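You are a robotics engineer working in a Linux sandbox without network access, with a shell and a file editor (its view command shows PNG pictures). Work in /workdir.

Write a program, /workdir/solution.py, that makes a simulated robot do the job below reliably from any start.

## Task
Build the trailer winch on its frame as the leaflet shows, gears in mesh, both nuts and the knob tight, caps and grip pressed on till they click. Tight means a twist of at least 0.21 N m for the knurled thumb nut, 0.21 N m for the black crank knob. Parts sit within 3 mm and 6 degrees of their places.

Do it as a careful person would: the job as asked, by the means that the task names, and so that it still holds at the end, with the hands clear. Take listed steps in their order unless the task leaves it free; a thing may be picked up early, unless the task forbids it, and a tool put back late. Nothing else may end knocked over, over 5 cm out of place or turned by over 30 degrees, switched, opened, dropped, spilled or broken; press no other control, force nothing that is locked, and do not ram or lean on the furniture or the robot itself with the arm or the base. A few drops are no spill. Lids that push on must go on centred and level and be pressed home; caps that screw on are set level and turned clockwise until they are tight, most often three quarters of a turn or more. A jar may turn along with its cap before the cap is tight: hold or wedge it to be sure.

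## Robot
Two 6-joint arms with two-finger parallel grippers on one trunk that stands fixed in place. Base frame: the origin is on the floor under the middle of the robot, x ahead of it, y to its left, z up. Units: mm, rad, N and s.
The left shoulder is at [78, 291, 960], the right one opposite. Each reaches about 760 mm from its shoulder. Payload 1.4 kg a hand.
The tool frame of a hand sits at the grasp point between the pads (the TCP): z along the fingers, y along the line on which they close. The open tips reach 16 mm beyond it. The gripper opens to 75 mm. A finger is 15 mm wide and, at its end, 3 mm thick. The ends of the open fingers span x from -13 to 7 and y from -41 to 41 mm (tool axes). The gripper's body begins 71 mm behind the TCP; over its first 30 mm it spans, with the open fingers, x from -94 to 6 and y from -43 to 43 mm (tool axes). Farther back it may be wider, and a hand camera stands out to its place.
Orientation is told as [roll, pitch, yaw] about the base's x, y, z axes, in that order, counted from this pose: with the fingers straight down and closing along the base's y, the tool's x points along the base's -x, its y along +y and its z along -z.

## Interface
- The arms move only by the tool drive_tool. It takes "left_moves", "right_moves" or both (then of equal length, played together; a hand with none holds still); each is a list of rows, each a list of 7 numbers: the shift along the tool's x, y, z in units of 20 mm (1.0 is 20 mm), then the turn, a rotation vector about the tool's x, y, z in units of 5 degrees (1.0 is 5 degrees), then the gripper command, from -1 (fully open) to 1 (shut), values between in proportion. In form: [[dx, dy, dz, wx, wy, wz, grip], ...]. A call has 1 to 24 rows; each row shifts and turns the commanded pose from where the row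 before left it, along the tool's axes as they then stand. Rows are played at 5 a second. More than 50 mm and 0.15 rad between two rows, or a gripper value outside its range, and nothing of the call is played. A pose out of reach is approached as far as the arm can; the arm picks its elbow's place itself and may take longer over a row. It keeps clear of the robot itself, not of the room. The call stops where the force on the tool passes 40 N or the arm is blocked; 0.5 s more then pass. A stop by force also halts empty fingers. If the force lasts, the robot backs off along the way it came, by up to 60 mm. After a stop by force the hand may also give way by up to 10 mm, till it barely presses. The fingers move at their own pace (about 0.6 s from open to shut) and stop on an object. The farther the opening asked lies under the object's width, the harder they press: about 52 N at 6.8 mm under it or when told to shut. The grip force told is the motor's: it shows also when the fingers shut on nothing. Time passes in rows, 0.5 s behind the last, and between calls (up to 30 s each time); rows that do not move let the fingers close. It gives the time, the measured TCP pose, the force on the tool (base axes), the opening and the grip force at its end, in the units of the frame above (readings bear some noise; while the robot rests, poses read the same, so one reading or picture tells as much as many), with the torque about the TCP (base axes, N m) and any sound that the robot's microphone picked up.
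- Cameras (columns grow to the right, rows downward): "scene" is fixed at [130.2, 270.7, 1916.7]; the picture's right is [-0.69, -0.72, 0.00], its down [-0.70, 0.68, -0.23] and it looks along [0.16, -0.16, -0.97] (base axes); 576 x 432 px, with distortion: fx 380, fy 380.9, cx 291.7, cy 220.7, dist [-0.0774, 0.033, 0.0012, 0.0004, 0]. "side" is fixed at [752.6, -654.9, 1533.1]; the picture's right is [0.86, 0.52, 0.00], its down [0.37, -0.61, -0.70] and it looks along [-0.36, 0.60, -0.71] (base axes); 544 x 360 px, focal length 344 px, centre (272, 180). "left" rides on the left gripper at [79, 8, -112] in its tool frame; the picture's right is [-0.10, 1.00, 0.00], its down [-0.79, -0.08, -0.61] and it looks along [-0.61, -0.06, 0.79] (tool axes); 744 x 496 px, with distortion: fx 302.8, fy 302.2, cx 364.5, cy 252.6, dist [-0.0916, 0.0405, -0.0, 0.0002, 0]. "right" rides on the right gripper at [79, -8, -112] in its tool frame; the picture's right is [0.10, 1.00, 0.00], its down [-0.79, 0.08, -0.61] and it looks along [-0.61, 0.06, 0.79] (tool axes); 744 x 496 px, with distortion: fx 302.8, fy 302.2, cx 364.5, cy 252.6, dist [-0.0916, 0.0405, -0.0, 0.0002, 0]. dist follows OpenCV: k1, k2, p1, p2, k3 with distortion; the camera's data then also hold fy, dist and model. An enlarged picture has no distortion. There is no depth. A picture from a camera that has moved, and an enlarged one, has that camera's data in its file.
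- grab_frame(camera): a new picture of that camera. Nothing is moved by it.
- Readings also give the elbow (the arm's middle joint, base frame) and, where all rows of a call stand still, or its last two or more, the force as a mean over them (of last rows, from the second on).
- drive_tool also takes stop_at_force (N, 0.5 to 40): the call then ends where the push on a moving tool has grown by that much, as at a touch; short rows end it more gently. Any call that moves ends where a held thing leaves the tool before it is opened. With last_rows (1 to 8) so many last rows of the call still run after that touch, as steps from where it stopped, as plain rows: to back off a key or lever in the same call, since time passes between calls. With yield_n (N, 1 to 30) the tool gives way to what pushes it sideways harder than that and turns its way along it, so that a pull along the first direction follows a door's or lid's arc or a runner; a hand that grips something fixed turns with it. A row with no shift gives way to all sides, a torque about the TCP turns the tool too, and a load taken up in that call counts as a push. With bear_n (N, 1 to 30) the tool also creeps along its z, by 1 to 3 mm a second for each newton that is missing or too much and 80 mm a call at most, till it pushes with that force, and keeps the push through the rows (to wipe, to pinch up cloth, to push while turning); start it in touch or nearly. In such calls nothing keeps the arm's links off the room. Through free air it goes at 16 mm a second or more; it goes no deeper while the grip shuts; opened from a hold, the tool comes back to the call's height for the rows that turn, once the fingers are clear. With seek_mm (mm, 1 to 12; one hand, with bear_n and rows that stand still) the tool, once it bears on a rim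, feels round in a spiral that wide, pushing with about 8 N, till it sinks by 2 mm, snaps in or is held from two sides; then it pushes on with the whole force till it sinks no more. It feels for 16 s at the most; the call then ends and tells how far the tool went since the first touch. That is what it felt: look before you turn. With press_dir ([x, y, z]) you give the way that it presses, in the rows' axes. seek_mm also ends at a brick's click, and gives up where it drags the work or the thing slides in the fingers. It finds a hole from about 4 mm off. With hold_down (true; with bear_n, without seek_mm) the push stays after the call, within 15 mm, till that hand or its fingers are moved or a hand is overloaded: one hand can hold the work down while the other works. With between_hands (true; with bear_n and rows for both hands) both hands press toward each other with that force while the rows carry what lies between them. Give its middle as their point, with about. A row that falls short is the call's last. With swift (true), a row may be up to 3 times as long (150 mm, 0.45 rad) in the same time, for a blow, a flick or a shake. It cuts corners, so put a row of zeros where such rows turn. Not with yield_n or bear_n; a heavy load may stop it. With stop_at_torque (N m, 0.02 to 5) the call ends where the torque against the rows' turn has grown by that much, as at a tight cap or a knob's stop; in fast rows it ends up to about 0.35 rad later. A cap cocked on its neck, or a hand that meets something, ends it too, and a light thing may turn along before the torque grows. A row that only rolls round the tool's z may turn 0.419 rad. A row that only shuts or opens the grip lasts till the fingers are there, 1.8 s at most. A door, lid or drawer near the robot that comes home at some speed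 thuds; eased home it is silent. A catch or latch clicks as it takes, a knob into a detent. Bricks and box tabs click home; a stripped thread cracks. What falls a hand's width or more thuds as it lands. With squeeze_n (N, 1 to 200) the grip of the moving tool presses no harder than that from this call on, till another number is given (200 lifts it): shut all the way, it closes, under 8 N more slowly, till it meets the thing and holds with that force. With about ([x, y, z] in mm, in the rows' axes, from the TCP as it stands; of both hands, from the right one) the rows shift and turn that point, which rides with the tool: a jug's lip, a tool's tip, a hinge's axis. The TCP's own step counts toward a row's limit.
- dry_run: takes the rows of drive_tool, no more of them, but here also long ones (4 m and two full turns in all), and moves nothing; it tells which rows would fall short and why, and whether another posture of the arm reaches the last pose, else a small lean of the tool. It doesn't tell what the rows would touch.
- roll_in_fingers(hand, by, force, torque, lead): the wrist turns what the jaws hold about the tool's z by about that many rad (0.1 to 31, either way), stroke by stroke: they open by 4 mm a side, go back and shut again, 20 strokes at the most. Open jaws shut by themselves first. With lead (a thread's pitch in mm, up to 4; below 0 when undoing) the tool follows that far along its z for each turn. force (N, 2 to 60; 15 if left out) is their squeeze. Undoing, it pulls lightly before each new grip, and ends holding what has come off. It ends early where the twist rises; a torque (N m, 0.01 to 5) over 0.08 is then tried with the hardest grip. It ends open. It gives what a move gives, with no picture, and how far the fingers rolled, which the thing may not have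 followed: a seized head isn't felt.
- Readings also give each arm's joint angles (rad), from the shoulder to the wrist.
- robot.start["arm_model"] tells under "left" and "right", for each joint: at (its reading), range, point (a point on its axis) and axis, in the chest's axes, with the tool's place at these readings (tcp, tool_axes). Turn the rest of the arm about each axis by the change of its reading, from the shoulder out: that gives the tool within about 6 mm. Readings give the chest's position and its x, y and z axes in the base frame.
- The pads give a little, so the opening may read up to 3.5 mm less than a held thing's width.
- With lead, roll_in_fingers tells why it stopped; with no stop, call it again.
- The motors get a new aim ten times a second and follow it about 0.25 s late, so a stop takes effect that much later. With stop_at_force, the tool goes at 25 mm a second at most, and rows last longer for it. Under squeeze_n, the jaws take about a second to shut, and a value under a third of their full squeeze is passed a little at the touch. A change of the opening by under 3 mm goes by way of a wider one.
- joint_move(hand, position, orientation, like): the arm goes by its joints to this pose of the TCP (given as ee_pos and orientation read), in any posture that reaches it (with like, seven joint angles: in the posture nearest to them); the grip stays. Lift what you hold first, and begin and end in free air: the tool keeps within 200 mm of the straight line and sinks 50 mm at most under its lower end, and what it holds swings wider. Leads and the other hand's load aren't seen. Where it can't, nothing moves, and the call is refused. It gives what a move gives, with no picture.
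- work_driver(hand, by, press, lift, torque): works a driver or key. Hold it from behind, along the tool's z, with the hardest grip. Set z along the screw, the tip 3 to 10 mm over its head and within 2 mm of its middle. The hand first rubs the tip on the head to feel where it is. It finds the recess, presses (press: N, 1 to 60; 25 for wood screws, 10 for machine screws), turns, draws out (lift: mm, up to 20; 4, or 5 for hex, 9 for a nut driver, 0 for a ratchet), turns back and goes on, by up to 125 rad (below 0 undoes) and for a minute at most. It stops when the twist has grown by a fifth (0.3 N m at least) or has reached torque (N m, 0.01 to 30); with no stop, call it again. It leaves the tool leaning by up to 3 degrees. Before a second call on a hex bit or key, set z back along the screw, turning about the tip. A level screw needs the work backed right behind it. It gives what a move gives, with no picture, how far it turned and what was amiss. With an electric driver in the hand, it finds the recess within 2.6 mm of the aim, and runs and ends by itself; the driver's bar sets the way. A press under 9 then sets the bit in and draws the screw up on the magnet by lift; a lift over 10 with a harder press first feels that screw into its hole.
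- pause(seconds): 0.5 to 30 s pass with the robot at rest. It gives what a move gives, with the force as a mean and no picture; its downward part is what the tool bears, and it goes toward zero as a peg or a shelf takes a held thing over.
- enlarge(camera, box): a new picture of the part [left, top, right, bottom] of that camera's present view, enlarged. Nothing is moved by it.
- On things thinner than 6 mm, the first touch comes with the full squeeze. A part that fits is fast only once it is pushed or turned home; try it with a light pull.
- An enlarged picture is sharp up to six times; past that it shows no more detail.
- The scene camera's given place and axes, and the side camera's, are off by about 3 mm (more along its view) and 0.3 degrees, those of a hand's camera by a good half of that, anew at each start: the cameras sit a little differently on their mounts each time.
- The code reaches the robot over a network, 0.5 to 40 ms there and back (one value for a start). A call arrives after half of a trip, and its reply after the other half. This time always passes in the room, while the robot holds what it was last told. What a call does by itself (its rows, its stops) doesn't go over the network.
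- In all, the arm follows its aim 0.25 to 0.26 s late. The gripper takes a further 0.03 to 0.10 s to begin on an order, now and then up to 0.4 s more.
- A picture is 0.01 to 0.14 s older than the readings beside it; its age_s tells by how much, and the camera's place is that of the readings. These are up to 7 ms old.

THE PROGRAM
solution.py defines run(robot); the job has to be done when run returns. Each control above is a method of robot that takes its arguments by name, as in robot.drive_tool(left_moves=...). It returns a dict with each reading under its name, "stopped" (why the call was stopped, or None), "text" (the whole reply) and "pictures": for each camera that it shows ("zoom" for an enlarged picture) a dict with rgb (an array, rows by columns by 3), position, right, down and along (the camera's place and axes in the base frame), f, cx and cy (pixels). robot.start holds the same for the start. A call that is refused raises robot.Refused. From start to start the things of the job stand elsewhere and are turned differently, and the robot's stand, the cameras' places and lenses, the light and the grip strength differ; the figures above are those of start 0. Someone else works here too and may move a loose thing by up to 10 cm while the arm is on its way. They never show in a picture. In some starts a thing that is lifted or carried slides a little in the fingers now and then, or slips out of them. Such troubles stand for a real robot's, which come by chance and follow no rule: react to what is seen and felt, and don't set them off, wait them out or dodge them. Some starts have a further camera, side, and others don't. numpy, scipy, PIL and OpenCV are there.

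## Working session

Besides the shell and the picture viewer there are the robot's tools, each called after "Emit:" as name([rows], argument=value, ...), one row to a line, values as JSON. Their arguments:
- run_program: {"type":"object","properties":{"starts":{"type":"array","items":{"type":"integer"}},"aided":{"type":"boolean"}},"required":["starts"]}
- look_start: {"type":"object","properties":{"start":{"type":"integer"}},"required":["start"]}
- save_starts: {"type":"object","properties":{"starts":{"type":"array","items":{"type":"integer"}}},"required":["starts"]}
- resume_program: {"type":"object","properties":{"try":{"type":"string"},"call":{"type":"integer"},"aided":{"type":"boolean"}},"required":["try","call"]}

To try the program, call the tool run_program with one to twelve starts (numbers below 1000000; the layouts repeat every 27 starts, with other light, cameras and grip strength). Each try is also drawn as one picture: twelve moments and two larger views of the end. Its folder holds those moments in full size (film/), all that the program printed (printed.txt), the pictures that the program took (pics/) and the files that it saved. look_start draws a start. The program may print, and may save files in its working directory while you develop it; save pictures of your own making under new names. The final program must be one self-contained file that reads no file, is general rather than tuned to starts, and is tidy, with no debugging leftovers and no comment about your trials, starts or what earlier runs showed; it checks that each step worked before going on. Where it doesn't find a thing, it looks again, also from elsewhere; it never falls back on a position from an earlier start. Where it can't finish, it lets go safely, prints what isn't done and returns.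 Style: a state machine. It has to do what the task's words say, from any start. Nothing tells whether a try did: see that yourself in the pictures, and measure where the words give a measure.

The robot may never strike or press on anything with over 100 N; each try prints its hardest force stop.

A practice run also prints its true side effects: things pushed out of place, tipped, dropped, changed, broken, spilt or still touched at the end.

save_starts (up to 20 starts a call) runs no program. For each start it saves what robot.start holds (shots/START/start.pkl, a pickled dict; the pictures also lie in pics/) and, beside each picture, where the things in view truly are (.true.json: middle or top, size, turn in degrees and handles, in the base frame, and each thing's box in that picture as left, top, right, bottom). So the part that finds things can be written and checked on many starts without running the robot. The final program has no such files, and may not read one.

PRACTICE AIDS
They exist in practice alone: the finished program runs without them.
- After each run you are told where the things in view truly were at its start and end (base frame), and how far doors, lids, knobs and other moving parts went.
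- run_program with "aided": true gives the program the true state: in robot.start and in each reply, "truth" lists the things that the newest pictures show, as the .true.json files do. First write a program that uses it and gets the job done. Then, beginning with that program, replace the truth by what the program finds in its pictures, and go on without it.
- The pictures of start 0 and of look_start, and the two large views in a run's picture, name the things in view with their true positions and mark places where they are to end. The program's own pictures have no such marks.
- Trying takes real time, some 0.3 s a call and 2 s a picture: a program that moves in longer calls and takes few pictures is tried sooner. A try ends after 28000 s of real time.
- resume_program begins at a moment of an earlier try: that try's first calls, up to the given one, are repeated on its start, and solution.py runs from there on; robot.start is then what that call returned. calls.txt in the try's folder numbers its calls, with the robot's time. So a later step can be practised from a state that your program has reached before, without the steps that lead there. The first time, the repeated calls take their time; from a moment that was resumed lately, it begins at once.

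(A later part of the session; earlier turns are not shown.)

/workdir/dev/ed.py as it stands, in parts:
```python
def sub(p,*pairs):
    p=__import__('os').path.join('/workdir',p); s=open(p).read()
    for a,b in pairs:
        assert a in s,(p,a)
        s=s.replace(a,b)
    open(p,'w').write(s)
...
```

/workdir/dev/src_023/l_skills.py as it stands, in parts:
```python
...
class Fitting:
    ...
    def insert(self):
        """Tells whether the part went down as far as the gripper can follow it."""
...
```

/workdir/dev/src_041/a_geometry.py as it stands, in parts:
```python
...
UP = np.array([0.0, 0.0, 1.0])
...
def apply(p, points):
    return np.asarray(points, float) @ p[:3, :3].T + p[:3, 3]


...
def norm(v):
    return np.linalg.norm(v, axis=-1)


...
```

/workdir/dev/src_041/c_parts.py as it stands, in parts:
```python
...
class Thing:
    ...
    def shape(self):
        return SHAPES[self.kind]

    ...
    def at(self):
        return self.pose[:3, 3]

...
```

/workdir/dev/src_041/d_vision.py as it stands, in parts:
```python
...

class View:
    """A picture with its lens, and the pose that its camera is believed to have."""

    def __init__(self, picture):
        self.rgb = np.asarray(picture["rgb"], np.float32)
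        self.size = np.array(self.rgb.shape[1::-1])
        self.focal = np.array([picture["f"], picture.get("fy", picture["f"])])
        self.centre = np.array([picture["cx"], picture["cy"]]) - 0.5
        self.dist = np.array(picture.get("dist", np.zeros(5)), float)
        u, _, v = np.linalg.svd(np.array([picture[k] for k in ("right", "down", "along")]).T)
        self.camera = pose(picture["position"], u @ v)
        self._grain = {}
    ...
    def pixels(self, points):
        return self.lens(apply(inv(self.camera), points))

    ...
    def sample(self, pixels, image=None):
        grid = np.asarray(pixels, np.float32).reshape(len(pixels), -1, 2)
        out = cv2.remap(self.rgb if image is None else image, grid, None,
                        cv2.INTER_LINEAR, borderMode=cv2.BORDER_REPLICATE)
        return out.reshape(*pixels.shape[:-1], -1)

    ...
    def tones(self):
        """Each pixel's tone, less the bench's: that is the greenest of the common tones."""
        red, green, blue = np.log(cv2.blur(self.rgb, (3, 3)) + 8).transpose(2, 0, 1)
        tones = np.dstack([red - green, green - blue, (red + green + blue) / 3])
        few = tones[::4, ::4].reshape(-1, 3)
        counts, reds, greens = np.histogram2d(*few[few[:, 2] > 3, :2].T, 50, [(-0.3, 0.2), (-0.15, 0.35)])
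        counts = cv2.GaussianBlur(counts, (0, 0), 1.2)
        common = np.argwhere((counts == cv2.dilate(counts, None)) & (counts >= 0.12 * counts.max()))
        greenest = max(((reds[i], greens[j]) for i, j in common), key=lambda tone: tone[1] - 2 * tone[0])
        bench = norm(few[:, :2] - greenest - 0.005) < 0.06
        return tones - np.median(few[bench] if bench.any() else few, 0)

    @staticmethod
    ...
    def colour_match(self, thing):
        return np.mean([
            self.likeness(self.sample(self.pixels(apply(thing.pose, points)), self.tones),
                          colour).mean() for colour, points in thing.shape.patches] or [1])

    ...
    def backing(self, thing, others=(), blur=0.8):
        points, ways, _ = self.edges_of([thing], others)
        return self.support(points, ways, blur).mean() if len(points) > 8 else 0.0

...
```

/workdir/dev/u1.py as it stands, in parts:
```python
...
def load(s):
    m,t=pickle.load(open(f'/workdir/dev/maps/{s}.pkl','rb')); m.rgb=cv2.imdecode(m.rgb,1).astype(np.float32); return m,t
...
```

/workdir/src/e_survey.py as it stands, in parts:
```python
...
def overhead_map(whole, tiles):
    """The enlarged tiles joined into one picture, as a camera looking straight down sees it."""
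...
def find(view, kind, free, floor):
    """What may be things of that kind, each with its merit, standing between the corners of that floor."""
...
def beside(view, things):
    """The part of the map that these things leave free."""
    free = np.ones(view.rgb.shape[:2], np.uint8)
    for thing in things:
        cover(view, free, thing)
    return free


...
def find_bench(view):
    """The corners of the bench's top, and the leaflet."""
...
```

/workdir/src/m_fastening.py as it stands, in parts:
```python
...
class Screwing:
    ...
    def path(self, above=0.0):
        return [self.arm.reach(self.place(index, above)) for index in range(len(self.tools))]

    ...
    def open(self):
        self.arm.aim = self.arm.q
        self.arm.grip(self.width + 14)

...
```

Emit:
run_program(starts=[1026,1031,1033,1034,1036,1039,1040,1041,1042,1043,1044,1046])

```text
start 1026: the program ran to its end; ended at 2214 s after 1286 calls; force stops 0; side effects: none; picture: runs/041_start1026/film.png
truly, at the start (base frame, mm): nylon thrust washer middle [337.0, 473.0, 760.0], turned -88.0 degrees; nylon thrust washer middle [338.0, 417.0, 760.0], turned -88.0 degrees; geared strap drum middle [599.0, 124.0, 765.0], turned -6.0 degrees; drum cheek middle [596.0, 284.0, 746.0], turned -173.0 degrees; pinion shaft middle [559.0, -45.0, 809.0], turned -128.0 degrees; ratchet ring middle [322.0, 553.0, 745.0], turned -22.0 degrees; red pawl middle [623.0, -127.0, 745.0], turned 139.0 degrees; spacer tube middle [362.0, 0.0, 775.0], turned -31.0 degrees; spacer tube middle [400.0, -257.0, 775.0], turned 161.0 degrees; upper side plate middle [442.0, 514.0, 756.0], turned -78.0 degrees; bronze bush middle [365.0, 255.0, 746.0], turned 122.0 degrees; winch crank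 middle [493.0, -199.0, 765.0], turned -69.0 degrees; knurled thumb nut middle [433.0, -45.0, 747.0], turned -30.0 degrees; knurled thumb nut middle [636.0, 4.0, 747.0], turned 112.0 degrees; black crank knob middle [553.0, -373.0, 748.0], turned 40.0 degrees; yellow pawl cap middle [442.0, -303.0, 746.0], turned -103.0 degrees
truly, at the end (base frame, mm): nylon thrust washer middle [470.0, 190.0, 831.0], turned -162.0 degrees; nylon thrust washer middle [470.0, 190.0, 765.0], turned 165.0 degrees; geared strap drum middle [470.0, 190.0, 792.0], turned 38.0 degrees; drum cheek middle [470.0, 190.0, 824.0], turned -172.0 degrees; pinion shaft middle [470.0, 127.0, 813.0], turned -95.0 degrees; ratchet ring middle [470.0, 128.0, 780.0], turned -157.0 degrees; red pawl middle [450.0, 101.0, 780.0], turned -88.0 degrees; spacer tube middle [470.0, 265.0, 799.0], turned 63.0 degrees; spacer tube middle [470.0, 55.0, 799.0], turned -169.0 degrees; upper side plate middle [470.0, 160.0, 836.0], turned -90.0 degrees; bronze bush middle [470.0, 127.0, 841.0], turned -180.0 degrees; winch crank middle [469.0, 70.0, 882.0], turned -90.0 degrees; knurled thumb nut middle [470.0, 55.0, 845.0], turned -56.0 degrees; knurled thumb nut middle [470.0, 265.0, 845.0], turned 136.0 degrees; black crank knob middle [470.0, 127.0, 876.0], turned 71.0 degrees; blue axle cap middle [470.0, 190.0, 845.0], turned 19.0 degrees
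The washer is in place.
Setback: the drum is not in sight.
The drum is in place.
The cheek is in place.
The washer is in place.
The shaft is in place.
The ring is in place.
The pawl stands 3 degrees off the frame's line.
The pawl is in place.
The yellow cap is in place.
The tube is in place.
The tube is in place.
The plate is in place.
The bush is in place.
The nut resists with 0.59 N m.
The nut is in place.
The nut resists with 0.64 N m.
The nut is in place.
The blue cap is in place.
The crank is in place.
The knob resists with 0.66 N m.
The knob is in place.
The crank stands 1 degrees off the frame's line.
The grip is in place.
The winch is built.

start 1031: the program ran to its end; ended at 2139 s after 1235 calls; force stops 0; side effects: none; picture: runs/041_start1031/film.png
truly, at the start (base frame, mm): nylon thrust washer middle [346.0, 351.0, 760.0], turned -116.0 degrees; nylon thrust washer middle [322.0, 300.0, 760.0], turned -116.0 degrees; geared strap drum middle [583.0, 273.0, 765.0], turned 116.0 degrees; drum cheek middle [553.0, 553.0, 746.0], turned -3.0 degrees; pinion shaft middle [523.0, -36.0, 809.0], turned -98.0 degrees; ratchet ring middle [498.0, 673.0, 745.0], turned 131.0 degrees; red pawl middle [516.0, -172.0, 745.0], turned -81.0 degrees; spacer tube middle [604.0, 162.0, 775.0], turned 114.0 degrees; spacer tube middle [722.0, -247.0, 775.0], turned 19.0 degrees; upper side plate middle [438.0, 469.0, 756.0], turned -98.0 degrees; bronze bush middle [526.0, 424.0, 746.0], turned -4.0 degrees; winch crank middle [411.0, -102.0, 765.0], turned -36.0 degrees; knurled thumb nut middle [361.0, 199.0, 747.0], turned -54.0 degrees; knurled thumb nut middle [401.0, -219.0, 747.0], turned -163.0 degrees; black crank knob middle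 [604.0, -258.0, 748.0], turned 91.0 degrees; yellow pawl cap middle [643.0, -136.0, 746.0], turned 85.0 degrees
truly, at the end (base frame, mm): nylon thrust washer middle [470.0, 190.0, 831.0], turned -174.0 degrees; nylon thrust washer middle [470.0, 190.0, 765.0], turned -174.0 degrees; geared strap drum middle [470.0, 190.0, 792.0], turned 125.0 degrees; drum cheek middle [470.0, 190.0, 824.0], turned -42.0 degrees; pinion shaft middle [470.0, 127.0, 813.0], turned -159.0 degrees; ratchet ring middle [470.0, 127.0, 780.0], turned 21.0 degrees; spacer tube middle [470.0, 265.0, 799.0], turned 160.0 degrees; spacer tube middle [470.0, 55.0, 799.0], turned 69.0 degrees; upper side plate middle [470.0, 159.0, 836.0], turned -90.0 degrees; bronze bush middle [470.0, 126.0, 841.0], turned -68.0 degrees; winch crank middle [469.0, 68.0, 882.0], turned -90.0 degrees; knurled thumb nut middle [470.0, 265.0, 845.0], turned -16.0 degrees; knurled thumb nut middle [470.0, 55.0, 845.0], turned -173.0 degrees; black crank knob middle [470.0, 125.0, 876.0], turned 138.0 degrees; blue axle cap middle [470.0, 190.0, 845.0], turned 178.0 degrees; crank grip middle [469.0, 10.0, 900.0], turned 64.0 degrees
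The washer is in place.
The drum is in place.
The cheek is in place.
The washer is in place.
Setback: the shaft is not in sight.
The shaft is in place.
The ring is in place.
The pawl stands 1 degrees off the frame's line.
The pawl is in place.
The yellow cap is in place.
The tube is in place.
The tube is in place.
The plate is in place.
The bush is in place.
The nut resists with 0.53 N m.
The nut is in place.
The nut resists with 0.66 N m.
The nut is in place.
The blue cap is in place.
The crank is in place.
The knob resists with 0.65 N m.
The knob is in place.
The crank stands 1 degrees off the frame's line.
The grip is in place.
The winch is built.

start 1033: the program ran to its end; ended at 2041 s after 1190 calls; force stops 0; side effects: none; picture: runs/041_start1033/film.png
truly, at the start (base frame, mm): nylon thrust washer middle [340.0, 508.0, 760.0], turned -87.0 degrees; nylon thrust washer middle [343.0, 452.0, 760.0], turned -87.0 degrees; geared strap drum middle [591.0, 279.0, 765.0], turned -86.0 degrees; drum cheek middle [590.0, 435.0, 746.0], turned 180.0 degrees; pinion shaft middle [624.0, 53.0, 809.0], turned -117.0 degrees; ratchet ring middle [456.0, 711.0, 745.0], turned -151.0 degrees; red pawl middle [688.0, -136.0, 745.0], turned -95.0 degrees; spacer tube middle [280.0, 54.0, 775.0], turned -64.0 degrees; spacer tube middle [480.0, -94.0, 775.0], turned -161.0 degrees; upper side plate middle [440.0, 523.0, 756.0], turned -89.0 degrees; bronze bush middle [561.0, 572.0, 746.0], turned -165.0 degrees; winch crank middle [339.0, 190.0, 765.0], turned 120.0 degrees; knurled thumb nut middle [388.0, 35.0, 747.0], turned -57.0 degrees; knurled thumb nut middle [362.0, -67.0, 747.0], turned 109.0 degrees; black crank knob middle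 [304.0, -57.0, 748.0], turned -137.0 degrees; yellow pawl cap middle [331.0, -220.0, 746.0], turned -43.0 degrees
truly, at the end (base frame, mm): nylon thrust washer middle [470.0, 240.0, 831.0], turned -146.0 degrees; nylon thrust washer middle [470.0, 240.0, 765.0], turned -176.0 degrees; geared strap drum middle [470.0, 240.0, 792.0], turned -59.0 degrees; drum cheek middle [470.0, 240.0, 824.0], turned 151.0 degrees; pinion shaft middle [470.0, 177.0, 813.0], turned -36.0 degrees; ratchet ring middle [470.0, 177.0, 780.0], turned 84.0 degrees; red pawl middle [450.0, 151.0, 780.0], turned -90.0 degrees; spacer tube middle [470.0, 315.0, 799.0], turned -4.0 degrees; spacer tube middle [470.0, 105.0, 799.0], turned -146.0 degrees; upper side plate middle [470.0, 210.0, 836.0], turned -90.0 degrees; bronze bush middle [470.0, 177.0, 841.0], turned 157.0 degrees; winch crank middle [469.0, 119.0, 882.0], turned -91.0 degrees; knurled thumb nut middle [470.0, 315.0, 845.0], turned -66.0 degrees; knurled thumb nut middle [470.0, 105.0, 845.0], turned 85.0 degrees; black crank knob middle [470.0, 176.0, 876.0], turned 167.0 degrees; yellow pawl cap middle [450.0, 138.0, 791.0], turned 3.0 degrees
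The washer is in place.
The drum is in place.
The cheek is in place.
The washer is in place.
The shaft is in place.
The ring is in place.
The pawl stands 2 degrees off the frame's line.
The pawl is in place.
The yellow cap is in place.
The tube is in place.
The tube is in place.
The plate is in place.
The bush is in place.
The nut resists with 0.53 N m.
The nut is in place.
The nut resists with 0.62 N m.
The nut is in place.
The blue cap is in place.
The crank is in place.
The knob resists with 0.31 N m.
The knob resists with 0.65 N m.
The knob is in place.
The crank stands 1 degrees off the frame's line.
The grip is in place.
The winch is built.

start 1034: the program ran to its end; ended at 2302 s after 1336 calls; force stops 0; side effects: none; picture: runs/041_start1034/film.png
truly, at the start (base frame, mm): nylon thrust washer middle [337.0, 396.0, 760.0], turned -110.0 degrees; nylon thrust washer middle [318.0, 343.0, 760.0], turned -110.0 degrees; geared strap drum middle [563.0, 404.0, 765.0], turned 114.0 degrees; drum cheek middle [680.0, 554.0, 746.0], turned -59.0 degrees; pinion shaft middle [430.0, -81.0, 809.0], turned -104.0 degrees; ratchet ring middle [329.0, 655.0, 745.0], turned -20.0 degrees; red pawl middle [558.0, 17.0, 745.0], turned -81.0 degrees; spacer tube middle [470.0, -176.0, 775.0], turned 97.0 degrees; spacer tube middle [370.0, 48.0, 775.0], turned -105.0 degrees; upper side plate middle [424.0, 470.0, 756.0], turned -83.0 degrees; bronze bush middle [326.0, 499.0, 746.0], turned -93.0 degrees; winch crank middle [627.0, 33.0, 765.0], turned -85.0 degrees; knurled thumb nut middle [608.0, 209.0, 747.0], turned -91.0 degrees; knurled thumb nut middle [335.0, 153.0, 747.0], turned 49.0 degrees; black crank knob middle [395.0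, -280.0, 748.0], turned -78.0 degrees; yellow pawl cap middle [588.0, -286.0, 746.0], turned 11.0 degrees
truly, at the end (base frame, mm): nylon thrust washer middle [470.0, 190.0, 831.0], turned 161.0 degrees; nylon thrust washer middle [470.0, 190.0, 765.0], turned 166.0 degrees; geared strap drum middle [470.0, 190.0, 792.0], turned 136.0 degrees; drum cheek middle [470.0, 190.0, 824.0], turned -89.0 degrees; pinion shaft middle [470.0, 127.0, 813.0], turned -96.0 degrees; ratchet ring middle [470.0, 127.0, 780.0], turned -156.0 degrees; red pawl middle [450.0, 101.0, 780.0], turned -89.0 degrees; spacer tube middle [470.0, 55.0, 799.0], turned 130.0 degrees; spacer tube middle [470.0, 265.0, 799.0], turned -75.0 degrees; upper side plate middle [470.0, 160.0, 836.0], turned -90.0 degrees; bronze bush middle [470.0, 127.0, 841.0], turned -135.0 degrees; winch crank middle [469.0, 69.0, 882.0], turned -91.0 degrees; knurled thumb nut middle [470.0, 265.0, 845.0], turned -85.0 degrees; knurled thumb nut middle [470.0, 55.0, 845.0], turned -63.0 degrees; black crank knob middle [470.0, 126.0, 876.0], turned -83.0 degrees; yellow pawl cap middle [450.0, 88.0, 791.0], turned 57.0 degrees
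The washer is in place.
Setback: the drum has slipped out.
Setback: the drum has slipped out.
The drum is in place.
The cheek is in place.
The washer is in place.
The shaft is in place.
The ring is in place.
The pawl stands 3 degrees off the frame's line.
The pawl is in place.
The yellow cap is in place.
The tube is in place.
The tube is in place.
The plate is in place.
The bush is in place.
The nut resists with 0.57 N m.
The nut is in place.
The nut resists with 0.56 N m.
The nut is in place.
The blue cap is in place.
The crank is in place.
The knob resists with 0.38 N m.
The knob resists with 0.70 N m.
The knob is in place.
The crank stands 1 degrees off the frame's line.
The grip is in place.
The winch is built.

start 1036: the program ran to its end; ended at 2437 s after 1369 calls; force stops 0; side effects: none; picture: runs/041_start1036/film.png
truly, at the start (base frame, mm): nylon thrust washer middle [353.0, 233.0, 760.0], turned -85.0 degrees; nylon thrust washer middle [358.0, 177.0, 760.0], turned -85.0 degrees; geared strap drum middle [580.0, 263.0, 765.0], turned -15.0 degrees; drum cheek middle [585.0, 388.0, 746.0], turned -101.0 degrees; pinion shaft middle [596.0, -184.0, 809.0], turned -67.0 degrees; ratchet ring middle [329.0, 82.0, 745.0], turned 172.0 degrees; red pawl middle [340.0, -21.0, 745.0], turned 114.0 degrees; spacer tube middle [598.0, -34.0, 775.0], turned -147.0 degrees; spacer tube middle [321.0, -357.0, 775.0], turned -158.0 degrees; upper side plate middle [440.0, 341.0, 756.0], turned -88.0 degrees; bronze bush middle [317.0, 480.0, 746.0], turned 60.0 degrees; winch crank middle [424.0, -272.0, 765.0], turned -98.0 degrees; knurled thumb nut middle [316.0, -156.0, 747.0], turned -2.0 degrees; knurled thumb nut middle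 [591.0, -115.0, 747.0], turned 144.0 degrees; black crank knob middle [401.0, -404.0, 748.0], turned 135.0 degrees; yellow pawl cap middle [497.0, -175.0, 746.0], turned 26.0 degrees
truly, at the end (base frame, mm): nylon thrust washer middle [470.0, 40.0, 831.0], turned 80.0 degrees; nylon thrust washer middle [470.0, 40.0, 765.0], turned -25.0 degrees; geared strap drum middle [470.0, 40.0, 792.0], turned -62.0 degrees; drum cheek middle [470.0, 40.0, 824.0], turned -144.0 degrees; pinion shaft middle [470.0, -24.0, 813.0], turned -95.0 degrees; ratchet ring middle [470.0, -23.0, 780.0], turned 141.0 degrees; red pawl middle [449.0, -49.0, 780.0], turned -88.0 degrees; spacer tube middle [470.0, 115.0, 799.0], turned -148.0 degrees; spacer tube middle [470.0, -95.0, 799.0], turned -82.0 degrees; upper side plate middle [470.0, 9.0, 836.0], turned -90.0 degrees; bronze bush middle [470.0, -24.0, 841.0], turned -68.0 degrees; winch crank middle [470.0, -82.0, 882.0], turned -90.0 degrees; knurled thumb nut middle [470.0, -95.0, 845.0], turned -41.0 degrees; knurled thumb nut middle [470.0, 115.0, 845.0], turned 122.0 degrees; black crank knob middle [470.0, -25.0, 876.0], turned 88.0 degrees; yellow pawl cap middle [450.0, -62.0, 791.0], turned 11.0 degrees
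The washer is in place.
The drum is in place.
The cheek is in place.
The washer is in place.
The shaft is in place.
The ring is in place.
The pawl stands 3 degrees off the frame's line.
The pawl is in place.
The yellow cap is in place.
The tube is in place.
The tube is in place.
The plate is in place.
The bush is in place.
The nut resists with 0.56 N m.
The nut is in place.
The nut resists with 0.57 N m.
The nut is in place.
The blue cap is in place.
The crank is in place.
Setback: the knob is not in sight.
The knob resists with 0.35 N m.
The knob resists with 0.66 N m.
The knob is in place.
The crank stands 0 degrees off the frame's line.
The grip is in place.
The winch is built.

start 1039: the program ran to its end; ended at 2273 s after 1282 calls; force stops 0; side effects: none; picture: runs/041_start1039/film.png
truly, at the start (base frame, mm): nylon thrust washer middle [373.0, 355.0, 760.0], turned -101.0 degrees; nylon thrust washer middle [362.0, 300.0, 760.0], turned -101.0 degrees; geared strap drum middle [574.0, 225.0, 765.0], turned 68.0 degrees; drum cheek middle [690.0, 396.0, 746.0], turned -163.0 degrees; pinion shaft middle [545.0, -134.0, 809.0], turned -114.0 degrees; ratchet ring middle [354.0, 584.0, 745.0], turned -168.0 degrees; red pawl middle [383.0, -393.0, 745.0], turned 71.0 degrees; spacer tube middle [639.0, -183.0, 775.0], turned -128.0 degrees; spacer tube middle [472.0, -273.0, 775.0], turned -83.0 degrees; upper side plate middle [454.0, 408.0, 756.0], turned -86.0 degrees; bronze bush middle [354.0, 447.0, 746.0], turned -101.0 degrees; winch crank middle [302.0, -399.0, 765.0], turned -75.0 degrees; knurled thumb nut middle [568.0, -334.0, 747.0], turned 106.0 degrees; knurled thumb nut middle [372.0, 163.0, 747.0], turned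 -55.0 degrees; black crank knob middle [477.0, -215.0, 748.0], turned 55.0 degrees; yellow pawl cap middle [568.0, -406.0, 746.0], turned 42.0 degrees
truly, at the end (base frame, mm): nylon thrust washer middle [470.0, 90.0, 831.0], turned -131.0 degrees; nylon thrust washer middle [470.0, 90.0, 765.0], turned 79.0 degrees; geared strap drum middle [470.0, 90.0, 792.0], turned 64.0 degrees; drum cheek middle [470.0, 90.0, 824.0], turned 161.0 degrees; pinion shaft middle [470.0, 27.0, 813.0], turned -95.0 degrees; ratchet ring middle [470.0, 27.0, 780.0], turned 84.0 degrees; red pawl middle [450.0, 1.0, 780.0], turned -90.0 degrees; spacer tube middle [470.0, 165.0, 799.0], turned -99.0 degrees; spacer tube middle [470.0, -45.0, 799.0], turned -67.0 degrees; upper side plate middle [470.0, 60.0, 836.0], turned -90.0 degrees; bronze bush middle [470.0, 27.0, 841.0], turned -158.0 degrees; winch crank middle [470.0, -32.0, 882.0], turned -90.0 degrees; knurled thumb nut middle [470.0, -45.0, 845.0], turned 94.0 degrees; knurled thumb nut middle [470.0, 165.0, 845.0], turned 12.0 degrees; black crank knob middle [470.0, 26.0, 876.0], turned -40.0 degrees; yellow pawl cap middle [450.0, -12.0, 791.0], turned 102.0 degrees
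The washer is in place.
The drum is in place.
The cheek is in place.
The washer is in place.
The shaft is in place.
The ring is in place.
Setback: the pawl has slipped out.
The pawl stands 1 degrees off the frame's line.
The pawl is in place.
The yellow cap is in place.
The tube is in place.
The tube is in place.
The plate is in place.
The bush is in place.
The nut resists with 0.54 N m.
The nut is in place.
The nut resists with 0.53 N m.
The nut is in place.
The blue cap is in place.
The crank is in place.
The knob resists with 0.30 N m.
The knob resists with 0.58 N m.
The knob is in place.
The crank stands 1 degrees off the frame's line.
The grip is in place.
The winch is built.

start 1040: the program ran to its end; ended at 2261 s after 1294 calls; force stops 0; side effects: none; picture: runs/041_start1040/film.png
truly, at the start (base frame, mm): nylon thrust washer middle [388.0, 433.0, 760.0], turned -100.0 degrees; nylon thrust washer middle [379.0, 378.0, 760.0], turned -100.0 degrees; geared strap drum middle [619.0, 370.0, 765.0], turned -162.0 degrees; drum cheek middle [605.0, 619.0, 746.0], turned 122.0 degrees; pinion shaft middle [602.0, -65.0, 809.0], turned -58.0 degrees; ratchet ring middle [727.0, 489.0, 745.0], turned -158.0 degrees; red pawl middle [413.0, -64.0, 745.0], turned -41.0 degrees; spacer tube middle [678.0, -250.0, 775.0], turned 125.0 degrees; spacer tube middle [456.0, -190.0, 775.0], turned -4.0 degrees; upper side plate middle [478.0, 409.0, 756.0], turned -91.0 degrees; bronze bush middle [366.0, 236.0, 746.0], turned -93.0 degrees; winch crank middle [644.0, 126.0, 765.0], turned -122.0 degrees; knurled thumb nut middle [557.0, -189.0, 747.0], turned -41.0 degrees; knurled thumb nut middle [563.0, -132.0, 747.0], turned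 76.0 degrees; black crank knob middle [538.0, -388.0, 748.0], turned -162.0 degrees; yellow pawl cap middle [482.0, -130.0, 746.0], turned -39.0 degrees
truly, at the end (base frame, mm): geared strap drum middle [520.0, 140.0, 792.0], turned -177.0 degrees; drum cheek middle [520.0, 140.0, 824.0], turned 76.0 degrees; pinion shaft middle [520.0, 77.0, 813.0], turned -35.0 degrees; ratchet ring middle [520.0, 77.0, 780.0], turned 143.0 degrees; red pawl middle [500.0, 51.0, 780.0], turned -89.0 degrees; spacer tube middle [520.0, 5.0, 799.0], turned 155.0 degrees; spacer tube middle [520.0, 215.0, 799.0], turned 26.0 degrees; upper side plate middle [520.0, 109.0, 836.0], turned -90.0 degrees; bronze bush middle [520.0, 76.0, 841.0], turned -113.0 degrees; winch crank middle [520.0, 18.0, 882.0], turned -91.0 degrees; knurled thumb nut middle [520.0, 5.0, 845.0], turned -50.0 degrees; knurled thumb nut middle [520.0, 215.0, 845.0], turned 54.0 degrees; black crank knob middle [520.0, 75.0, 876.0], turned 178.0 degrees; yellow pawl cap middle [500.0, 38.0, 791.0], turned 22.0 degrees; blue axle cap middle [520.0, 140.0, 845.0], turned 44.0 degrees; crank grip middle [519.0, -40.0, 900.0], turned 123.0 degrees
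The washer is in place.
The drum is in place.
The cheek is in place.
The washer is in place.
The shaft is in place.
The ring is in place.
The pawl stands 3 degrees off the frame's line.
The pawl is in place.
The yellow cap is in place.
The tube is in place.
The tube is in place.
The plate is in place.
The bush is in place.
The nut resists with 0.50 N m.
The nut is in place.
The nut resists with 0.50 N m.
The nut is in place.
Setback: the blue cap is not in sight.
The blue cap is in place.
The crank is in place.
The knob resists with 0.62 N m.
The knob is in place.
The crank stands 1 degrees off the frame's line.
The grip is in place.
The winch is built.

start 1041: the program ran to its end; ended at 2134 s after 1211 calls; force stops 0; side effects: none; picture: runs/041_start1041/film.png
truly, at the start (base frame, mm): nylon thrust washer middle [368.0, 279.0, 760.0], turned -75.0 degrees; nylon thrust washer middle [382.0, 225.0, 760.0], turned -75.0 degrees; geared strap drum middle [606.0, 314.0, 765.0], turned 162.0 degrees; drum cheek middle [668.0, 501.0, 746.0], turned 23.0 degrees; pinion shaft middle [655.0, -85.0, 809.0], turned -117.0 degrees; ratchet ring middle [491.0, 600.0, 745.0], turned -164.0 degrees; red pawl middle [543.0, -225.0, 745.0], turned 171.0 degrees; spacer tube middle [484.0, -138.0, 775.0], turned 93.0 degrees; spacer tube middle [472.0, -374.0, 775.0], turned -111.0 degrees; upper side plate middle [482.0, 392.0, 756.0], turned -94.0 degrees; bronze bush middle [405.0, 434.0, 746.0], turned -127.0 degrees; winch crank middle [664.0, -320.0, 765.0], turned -172.0 degrees; knurled thumb nut middle [419.0, 57.0, 747.0], turned -44.0 degrees; knurled thumb nut middle [472.0, -244.0, 747.0], turned -153.0 degrees; black crank knob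 middle [363.0, 12.0, 748.0], turned 87.0 degrees; yellow pawl cap middle [609.0, -181.0, 746.0], turned 40.0 degrees
truly, at the end (base frame, mm): nylon thrust washer middle [520.0, 90.0, 831.0], turned -29.0 degrees; nylon thrust washer middle [520.0, 90.0, 765.0], turned -29.0 degrees; geared strap drum middle [520.0, 90.0, 792.0], turned 149.0 degrees; drum cheek middle [520.0, 90.0, 824.0], turned -48.0 degrees; pinion shaft middle [520.0, 26.0, 813.0], turned -39.0 degrees; ratchet ring middle [520.0, 27.0, 780.0], turned 81.0 degrees; spacer tube middle [520.0, 165.0, 799.0], turned 122.0 degrees; upper side plate middle [520.0, 59.0, 836.0], turned -90.0 degrees; bronze bush middle [520.0, 26.0, 841.0], turned 180.0 degrees; winch crank middle [519.0, -32.0, 882.0], turned -90.0 degrees; knurled thumb nut middle [520.0, 165.0, 845.0], turned -69.0 degrees; knurled thumb nut middle [520.0, -45.0, 845.0], turned 171.0 degrees; black crank knob middle [519.0, 25.0, 876.0], turned 109.0 degrees; blue axle cap middle [520.0, 90.0, 845.0], turned 62.0 degrees; crank grip middle [519.0, -90.0, 900.0], turned -89.0 degrees; winged lock nut middle [45.0, 755.0, 751.0], turned 0.0 degrees
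The washer is in place.
The drum is in place.
The cheek is in place.
The washer is in place.
The shaft is in place.
The ring is in place.
The pawl stands 3 degrees off the frame's line.
The pawl is in place.
The yellow cap is in place.
The tube is in place.
The tube is in place.
The plate is in place.
The bush is in place.
The nut resists with 0.56 N m.
The nut is in place.
Setback: the nut is not in sight.
The nut resists with 0.57 N m.
The nut is in place.
The blue cap is in place.
The crank is in place.
The knob resists with 0.65 N m.
The knob is in place.
The crank stands 0 degrees off the frame's line.
The grip is in place.
The winch is built.

start 1042: the program ran to its end; ended at 2739 s after 1683 calls; force stops 0; side effects: none; picture: runs/041_start1042/film.png
truly, at the start (base frame, mm): nylon thrust washer middle [333.0, 277.0, 760.0], turned -83.0 degrees; nylon thrust washer middle [339.0, 222.0, 760.0], turned -83.0 degrees; geared strap drum middle [575.0, 305.0, 765.0], turned 99.0 degrees; drum cheek middle [566.0, 541.0, 746.0], turned 44.0 degrees; pinion shaft middle [500.0, -155.0, 809.0], turned -90.0 degrees; ratchet ring middle [323.0, 518.0, 745.0], turned 168.0 degrees; red pawl middle [585.0, -104.0, 745.0], turned -147.0 degrees; spacer tube middle [353.0, -51.0, 775.0], turned -161.0 degrees; spacer tube middle [699.0, -181.0, 775.0], turned 161.0 degrees; upper side plate middle [427.0, 372.0, 756.0], turned -90.0 degrees; bronze bush middle [321.0, 429.0, 746.0], turned -174.0 degrees; winch crank middle [409.0, -280.0, 765.0], turned 33.0 degrees; knurled thumb nut middle [591.0, 19.0, 747.0], turned -66.0 degrees; knurled thumb nut middle [601.0, -50.0, 747.0], turned 69.0 degrees; black crank knob middle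 [596.0, -214.0, 748.0], turned 105.0 degrees; yellow pawl cap middle [403.0, -175.0, 746.0], turned 116.0 degrees
truly, at the end (base frame, mm): nylon thrust washer middle [470.0, 90.0, 831.0], turned -23.0 degrees; nylon thrust washer middle [470.0, 90.0, 765.0], turned -98.0 degrees; geared strap drum middle [470.0, 90.0, 792.0], turned 77.0 degrees; drum cheek middle [470.0, 90.0, 824.0], turned -12.0 degrees; pinion shaft middle [470.0, 27.0, 813.0], turned -40.0 degrees; ratchet ring middle [470.0, 28.0, 780.0], turned 20.0 degrees; red pawl middle [450.0, 1.0, 780.0], turned -89.0 degrees; spacer tube middle [470.0, 165.0, 799.0], turned -132.0 degrees; spacer tube middle [470.0, -45.0, 799.0], turned 154.0 degrees; upper side plate middle [470.0, 60.0, 836.0], turned -90.0 degrees; bronze bush middle [470.0, 27.0, 841.0], turned 113.0 degrees; winch crank middle [469.0, -32.0, 882.0], turned -90.0 degrees; knurled thumb nut middle [470.0, 165.0, 845.0], turned -121.0 degrees; knurled thumb nut middle [470.0, -45.0, 845.0], turned 31.0 degrees; black crank knob middle [470.0, 26.0, 876.0], turned 33.0 degrees; yellow pawl cap middle [450.0, -12.0, 791.0], turned 40.0 degrees
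The washer is in place.
Setback: the drum is not in sight.
The drum is in place.
The cheek is in place.
The washer is in place.
The shaft is in place.
The ring is in place.
The pawl stands 3 degrees off the frame's line.
The pawl is in place.
The yellow cap is in place.
The tube is in place.
The tube is in place.
The plate is in place.
The bush is in place.
The nut resists with 0.58 N m.
The nut is in place.
The nut resists with 0.53 N m.
The nut is in place.
The blue cap is in place.
The crank is in place.
Setback: the knob does not go on.
Setback: the knob does not go on.
Setback: the knob does not go on.
Setback: the knob does not go on.
Setback: the knob does not go on.
Setback: the knob does not go on.
Setback: the knob does not go on.
The knob resists with 0.54 N m.
The knob is in place.
The crank stands 1 degrees off the frame's line.
The grip is in place.
The winch is built.

start 1043: the program ran to its end; ended at 2286 s after 1286 calls; force stops 0; side effects: none; picture: runs/041_start1043/film.png
truly, at the start (base frame, mm): nylon thrust washer middle [284.0, 277.0, 760.0], turned -75.0 degrees; nylon thrust washer middle [299.0, 223.0, 760.0], turned -75.0 degrees; geared strap drum middle [647.0, 316.0, 765.0], turned -8.0 degrees; drum cheek middle [357.0, 498.0, 746.0], turned -95.0 degrees; pinion shaft middle [551.0, -132.0, 809.0], turned -111.0 degrees; ratchet ring middle [519.0, 480.0, 745.0], turned -77.0 degrees; red pawl middle [455.0, -483.0, 745.0], turned 0.0 degrees; spacer tube middle [284.0, -126.0, 775.0], turned -151.0 degrees; spacer tube middle [269.0, -387.0, 775.0], turned 106.0 degrees; upper side plate middle [380.0, 310.0, 756.0], turned -92.0 degrees; bronze bush middle [594.0, 141.0, 746.0], turned -45.0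 degrees; winch crank middle [612.0, -416.0, 765.0], turned -63.0 degrees; knurled thumb nut middle [339.0, -403.0, 747.0], turned -79.0 degrees; knurled thumb nut middle [373.0, -175.0, 747.0], turned -6.0 degrees; black crank knob middle [386.0, -281.0, 748.0], turned 45.0 degrees; yellow pawl cap middle [432.0, -379.0, 746.0], turned 141.0 degrees
truly, at the end (base frame, mm): nylon thrust washer middle [420.0, 40.0, 765.0], turned 15.0 degrees; geared strap drum middle [420.0, 40.0, 792.0], turned -53.0 degrees; drum cheek middle [420.0, 40.0, 824.0], turned -154.0 degrees; pinion shaft middle [420.0, -23.0, 813.0], turned -97.0 degrees; ratchet ring middle [420.0, -23.0, 780.0], turned -156.0 degrees; red pawl middle [399.0, -49.0, 780.0], turned -87.0 degrees; spacer tube middle [420.0, 115.0, 799.0], turned -120.0 degrees; spacer tube middle [420.0, -95.0, 799.0], turned -165.0 degrees; upper side plate middle [420.0, 10.0, 836.0], turned -90.0 degrees; bronze bush middle [420.0, -23.0, 841.0], turned -68.0 degrees; winch crank middle [421.0, -82.0, 882.0], turned -90.0 degrees; knurled thumb nut middle [420.0, -95.0, 845.0], turned -74.0 degrees; knurled thumb nut middle [420.0, 115.0, 845.0], turned -29.0 degrees; black crank knob middle [420.0, -24.0, 876.0], turned -78.0 degrees; yellow pawl cap middle [400.0, -62.0, 791.0], turned 94.0 degrees; blue axle cap middle [420.0, 40.0, 845.0], turned -172.0 degrees
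The washer is in place.
Setback: the drum has slipped out.
The drum is in place.
The cheek is in place.
The washer is in place.
The shaft is in place.
The ring is in place.
The pawl stands 4 degrees off the frame's line.
The pawl is in place.
Setback: the yellow cap is not in sight.
The yellow cap is in place.
The tube is in place.
The tube is in place.
The plate is in place.
The bush is in place.
The nut resists with 0.58 N m.
The nut is in place.
The nut resists with 0.51 N m.
The nut is in place.
The blue cap is in place.
The crank is in place.
The knob resists with 0.35 N m.
The knob resists with 0.57 N m.
The knob is in place.
The crank stands 1 degrees off the frame's line.
The grip is in place.
The winch is built.

start 1044: the program ran to its end; ended at 298 s after 152 calls; force stops 0; side effects: none; picture: runs/041_start1044/film.png
truly, at the start (base frame, mm): nylon thrust washer middle [404.0, 343.0, 760.0], turned -108.0 degrees; nylon thrust washer middle [387.0, 289.0, 760.0], turned -108.0 degrees; geared strap drum middle [600.0, 296.0, 765.0], turned -100.0 degrees; drum cheek middle [511.0, 635.0, 746.0], turned 51.0 degrees; pinion shaft middle [470.0, -75.0, 809.0], turned -101.0 degrees; ratchet ring middle [419.0, 192.0, 745.0], turned -48.0 degrees; red pawl middle [537.0, -192.0, 745.0], turned 112.0 degrees; spacer tube middle [631.0, -144.0, 775.0], turned 126.0 degrees; spacer tube middle [390.0, -104.0, 775.0], turned 1.0 degrees; upper side plate middle [485.0, 415.0, 756.0], turned -90.0 degrees; bronze bush middle [374.0, 600.0, 746.0], turned -92.0 degrees; winch crank middle [785.0, -110.0, 765.0], turned 156.0 degrees; knurled thumb nut middle [386.0, -331.0, 747.0], turned -3.0 degrees; knurled thumb nut middle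 [641.0, -40.0, 747.0], turned -36.0 degrees; black crank knob middle [765.0, -232.0, 748.0], turned -37.0 degrees; yellow pawl cap middle [591.0, -177.0, 746.0], turned -123.0 degrees
truly, at the end (base frame, mm): nylon thrust washer middle [404.0, 343.0, 760.0], turned -108.0 degrees; nylon thrust washer middle [387.0, 289.0, 760.0], turned -108.0 degrees; geared strap drum middle [600.0, 296.0, 765.0], turned -100.0 degrees; drum cheek middle [511.0, 635.0, 746.0], turned 51.0 degrees; pinion shaft middle [470.0, -75.0, 809.0], turned -101.0 degrees; ratchet ring middle [419.0, 192.0, 745.0], turned -48.0 degrees; red pawl middle [537.0, -192.0, 745.0], turned 112.0 degrees; spacer tube middle [631.0, -144.0, 775.0], turned 126.0 degrees; spacer tube middle [390.0, -104.0, 775.0], turned 1.0 degrees; upper side plate middle [485.0, 415.0, 756.0], turned -90.0 degrees; bronze bush middle [374.0, 600.0, 746.0], turned -92.0 degrees; winch crank middle [785.0, -110.0, 765.0], turned 156.0 degrees; knurled thumb nut middle [386.0, -331.0, 747.0], turned -3.0 degrees; knurled thumb nut middle [641.0, -40.0, 747.0], turned -36.0 degrees; black crank knob middle [765.0, -232.0, 748.0], turned -37.0 degrees; yellow pawl cap middle [591.0, -177.0, 746.0], turned -123.0 degrees
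Setback: the frame is not in sight.
Setback: the frame is not in sight.
Setback: the frame is not in sight.
Setback: the frame is not in sight.
Setback: the frame is not in sight.
Setback: the frame is not in sight.
Setback: the frame is not in sight.
Setback: the frame is not in sight.
Setback: the frame is not in sight.
Setback: the frame is not in sight.
Stopped: the frame is not in sight. Not done: washer, drum, cheek, washer, shaft, ring, pawl, yellow cap, tube, tube, plate, bush, nut, nut, blue cap, crank, knob, grip

start 1046: the program ran to its end; ended at 2107 s after 1214 calls; force stops 0; side effects: none; picture: runs/041_start1046/film.png
truly, at the start (base frame, mm): nylon thrust washer middle [347.0, 301.0, 760.0], turned -92.0 degrees; nylon thrust washer middle [345.0, 246.0, 760.0], turned -92.0 degrees; geared strap drum middle [563.0, 277.0, 765.0], turned -106.0 degrees; drum cheek middle [543.0, 437.0, 746.0], turned 131.0 degrees; pinion shaft middle [602.0, -114.0, 809.0], turned -101.0 degrees; ratchet ring middle [328.0, 459.0, 745.0], turned -5.0 degrees; red pawl middle [592.0, -328.0, 745.0], turned 10.0 degrees; spacer tube middle [555.0, -215.0, 775.0], turned 126.0 degrees; spacer tube middle [639.0, -176.0, 775.0], turned -27.0 degrees; upper side plate middle [435.0, 365.0, 756.0], turned -90.0 degrees; bronze bush middle [434.0, 520.0, 746.0], turned -174.0 degrees; winch crank middle [385.0, -178.0, 765.0], turned 55.0 degrees; knurled thumb nut middle [322.0, -292.0, 747.0], turned -88.0 degrees; knurled thumb nut middle [591.0, 12.0, 747.0], turned -97.0 degrees; black crank knob middle [348.0, 33.0, 748.0], turned 132.0 degrees; yellow pawl cap middle [317.0, -350.0, 746.0], turned -158.0 degrees
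truly, at the end (base frame, mm): nylon thrust washer middle [470.0, 90.0, 831.0], turned -137.0 degrees; nylon thrust washer middle [470.0, 90.0, 765.0], turned -107.0 degrees; geared strap drum middle [470.0, 90.0, 792.0], turned -122.0 degrees; drum cheek middle [470.0, 90.0, 824.0], turned 75.0 degrees; pinion shaft middle [470.0, 26.0, 813.0], turned -38.0 degrees; ratchet ring middle [470.0, 27.0, 780.0], turned -99.0 degrees; red pawl middle [450.0, 1.0, 780.0], turned -90.0 degrees; spacer tube middle [470.0, -45.0, 799.0], turned 141.0 degrees; spacer tube middle [470.0, 165.0, 799.0], turned 22.0 degrees; upper side plate middle [470.0, 59.0, 836.0], turned -90.0 degrees; bronze bush middle [470.0, 26.0, 841.0], turned 135.0 degrees; winch crank middle [471.0, -32.0, 882.0], turned -89.0 degrees; knurled thumb nut middle [470.0, -45.0, 845.0], turned 6.0 degrees; knurled thumb nut middle [470.0, 165.0, 845.0], turned -151.0 degrees; black crank knob middle [470.0, 25.0, 876.0], turned 170.0 degrees; yellow pawl cap middle [450.0, -12.0, 791.0], turned 157.0 degrees
The washer is in place.
The drum is in place.
The cheek is in place.
The washer is in place.
The shaft is in place.
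The ring is in place.
The pawl stands 0 degrees off the frame's line.
The pawl is in place.
The yellow cap is in place.
The tube is in place.
The tube is in place.
The plate is in place.
The bush is in place.
The nut resists with 0.55 N m.
The nut is in place.
The nut resists with 0.57 N m.
The nut is in place.
Setback: the blue cap is not in sight.
The blue cap is in place.
The crank is in place.
The knob resists with 0.52 N m.
The knob is in place.
The crank stands 1 degrees off the frame's line.
The grip is in place.
The winch is built.
```

```bash
cd /workdir/dev; ls ../runs/041_start1044/pics | head -30 | tr '\n' ' '; head -30 ../runs/041_start1044/calls.txt | cut -c1-80; cat > w1.py <<'E'
from rp import *
def pics(name):
    J=sorted((f for f in glob.glob(f'/workdir/runs/{name}/pics/*.json') if 'true' not in f and '/000_' not in f),key=lambda f:int(f.split('/')[-1].split('_')[0])); return J
def pic(f):
    d=json.load(open(f)); d['rgb']=np.array(Image.open(f[:-4]+'png').convert('RGB')); return d
def maps(name):
    J=pics(name)
    for i,f in enumerate(J):
        if 'scene' in f:
            w=View(pic(f)); T=[]
            for g in J[i+1:]:
                if 'zoom' not in g or norm(np.array(json.load(open(g))['position'])-w.camera[:3,3])>5: break
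                T.append(View(pic(g)))
            yield overhead_map(w,T)
if __name__=='__main__':
    import e_survey; e_survey.note=print
    m=next(maps('041_start1044')); c,l=find_bench(m); print(c.round(),l.at)
    F=find(m,'frame',beside(m,[l]),c+UP*24); print([(round(a,2),t.at.round(),round(m.backing(t),2),round(m.colour_match(t),2)) for a,t in F])
    L=np.log(cv2.blur(m.rgb,(3,3))+8)[9,9]; print(np.r_[L[:2]-L[1:],L.mean()]-m.tones[9,9])
    t=F[0][1]; print(np.percentile(m.sample(m.pixels(apply(t.pose,t.shape.patches[0][1])),m.tones),[10,50,90],axis=0))
    cv2.imwrite('../view/l002.png',cv2.resize(m.rgb[...,::-1].clip(0,255).astype(np.uint8),None,fx=.6,fy=.6,interpolation=3))
E
python3 w1.py
```

```text
000_left.json 000_left.png 000_right.json 000_right.png 000_scene.json 000_scene.png 000_side.json 000_side.png 004_scene.json 004_scene.png 005_zoom.json 005_zoom.png 006_zoom.json 006_zoom.png 007_zoom.json 007_zoom.png 008_zoom.json 008_zoom.png 009_zoom.json 009_zoom.png 010_zoom.json 010_zoom.png 011_zoom.json 011_zoom.png 012_zoom.json 012_zoom.png 013_zoom.json 013_zoom.png 014_zoom.json 014_zoom.png 1 3.6 s drive_tool
2 7.8 s drive_tool
3 7.8 s grab_frame
4 7.9 s enlarge
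5 8.0 s enlarge
6 8.0 s enlarge
7 8.0 s enlarge
8 8.1 s enlarge
9 8.1 s enlarge
10 8.2 s enlarge
11 8.2 s enlarge
12 8.3 s enlarge
13 8.3 s enlarge
14 8.3 s enlarge
15 8.4 s enlarge
16 39.3 s drive_tool
17 40.2 s drive_tool
18 40.2 s grab_frame
19 40.3 s enlarge
20 40.3 s enlarge
21 40.3 s enlarge
22 40.3 s enlarge
23 40.4 s enlarge
24 40.4 s enlarge
25 40.4 s enlarge
26 40.4 s enlarge
27 40.4 s enlarge
28 40.5 s enlarge
29 40.5 s enlarge
30 40.5 s enlarge
[[ 999.  712.  740.]
 [1006. -484.  740.]
 [ 331. -487.  740.]
 [ 325.  708.  740.]] [746.43 191.43 740.  ]
find frame [0.01 0.03 0.01 0.01 0.02]
[(np.float32(0.01), array([ 508., -169.,  764.]), np.float64(0.03), np.float32(0.57)), (np.float32(0.03), array([391., -77., 764.]), np.float64(0.06), np.float32(0.64)), (np.float32(0.01), array([ 590., -141.,  764.]), np.float64(0.04), np.float32(0.43)), (np.float32(0.01), array([399., -69., 764.]), np.float64(0.03), np.float32(0.54)), (np.float32(0.02), array([498., -83., 764.]), np.float64(0.07), np.float32(0.6))]
[0.02 0.19 4.91]
[[-0.01 -0.01 -0.02]
 [-0.    0.01  0.11]
 [ 0.01  0.01  0.14]]
```

View /workdir/view/l002.png

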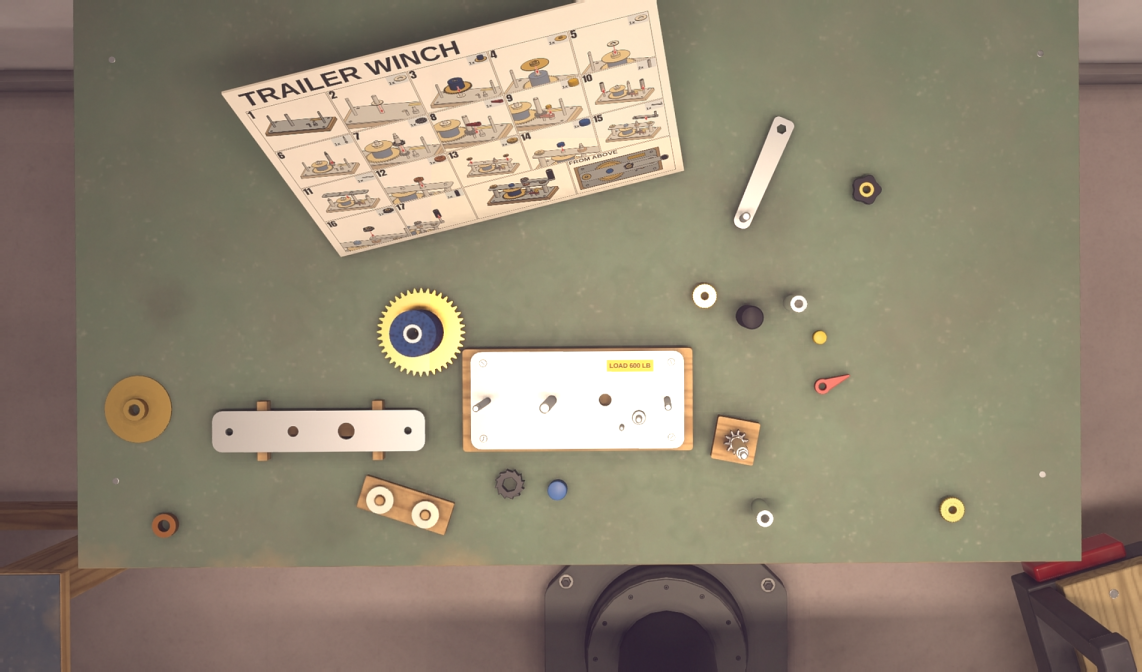

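```bash
cd /workdir; python3 - <<'E'
import sys; sys.path.insert(0,'dev')
from ed import *
sub('src/d_vision.py',('''        red, green, blue = np.log(cv2.blur(self.rgb, (3, 3)) + 8).transpose(2, 0, 1)
''','''        smooth = cv2.blur(self.rgb, (3, 3))
        red, green, blue = np.log(smooth + 8).transpose(2, 0, 1)
'''),('''        return tones - np.median(few[bench] if bench.any() else few, 0)
''','''        tones -= np.median(few[bench] if bench.any() else few, 0)
        burnt_out = np.minimum(smooth[..., :2], smooth[..., 1:]) > 245
        tones[..., :2] = np.where(burnt_out, NEUTRAL, tones[..., :2])
        return tones
'''),('''}


class View:''','''}
NEUTRAL = (0.08, -0.08)    # the tone of glare, whatever the camera's cast


class View:'''))
E
cd dev; python3 w1.py | sed -n 5,6p | cut -c1-200; python3 - <<'E'
from w1 import *
J=pics('041_start1042'); C=[l.split() for l in open('/workdir/runs/041_start1042/calls.txt')]; C=[c for c in C if c[3] in('enlarge','grab_frame')]
print(len(J),len(C)); S=[(c,f) for c,f in zip(C,J) if 1800<float(c[1])<2400]; print(len(S),' '.join(c[0]+':'+c[1].split('.')[0] for c,f in S[::6]))
I=[]
for c,f in S[::len(S)//30][:30]:
    im=cv2.resize(cv2.imread(f[:-4]+'png'),(270,180),interpolation=3)[::-1,::-1].copy(); cv2.putText(im,c[0],(3,15),0,.5,(0,255,255),1); I.append(im)
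cv2.imwrite('../view/l003.png',np.vstack([np.hstack(I[i:i+6]) for i in range(0,30,6)]))
E
```

```text
find frame [0.6  0.02 0.08]
[(np.float32(0.6), array([526., 111., 764.]), np.float64(0.6), np.float32(1.0)), (np.float32(0.02), array([473.,  46., 764.]), np.float64(0.05), np.float32(0.38)), (np.float32(0.08), array([521., 116.
358 358
112 1088:1805 1106:1824 1130:1852 1160:1893 1181:1922 1207:1956 1233:1993 1248:2007 1272:2037 1301:2078 1322:2097 1338:2110 1365:2144 1385:2167 1417:2214 1451:2267 1469:2286 1498:2326 1514:2342
```

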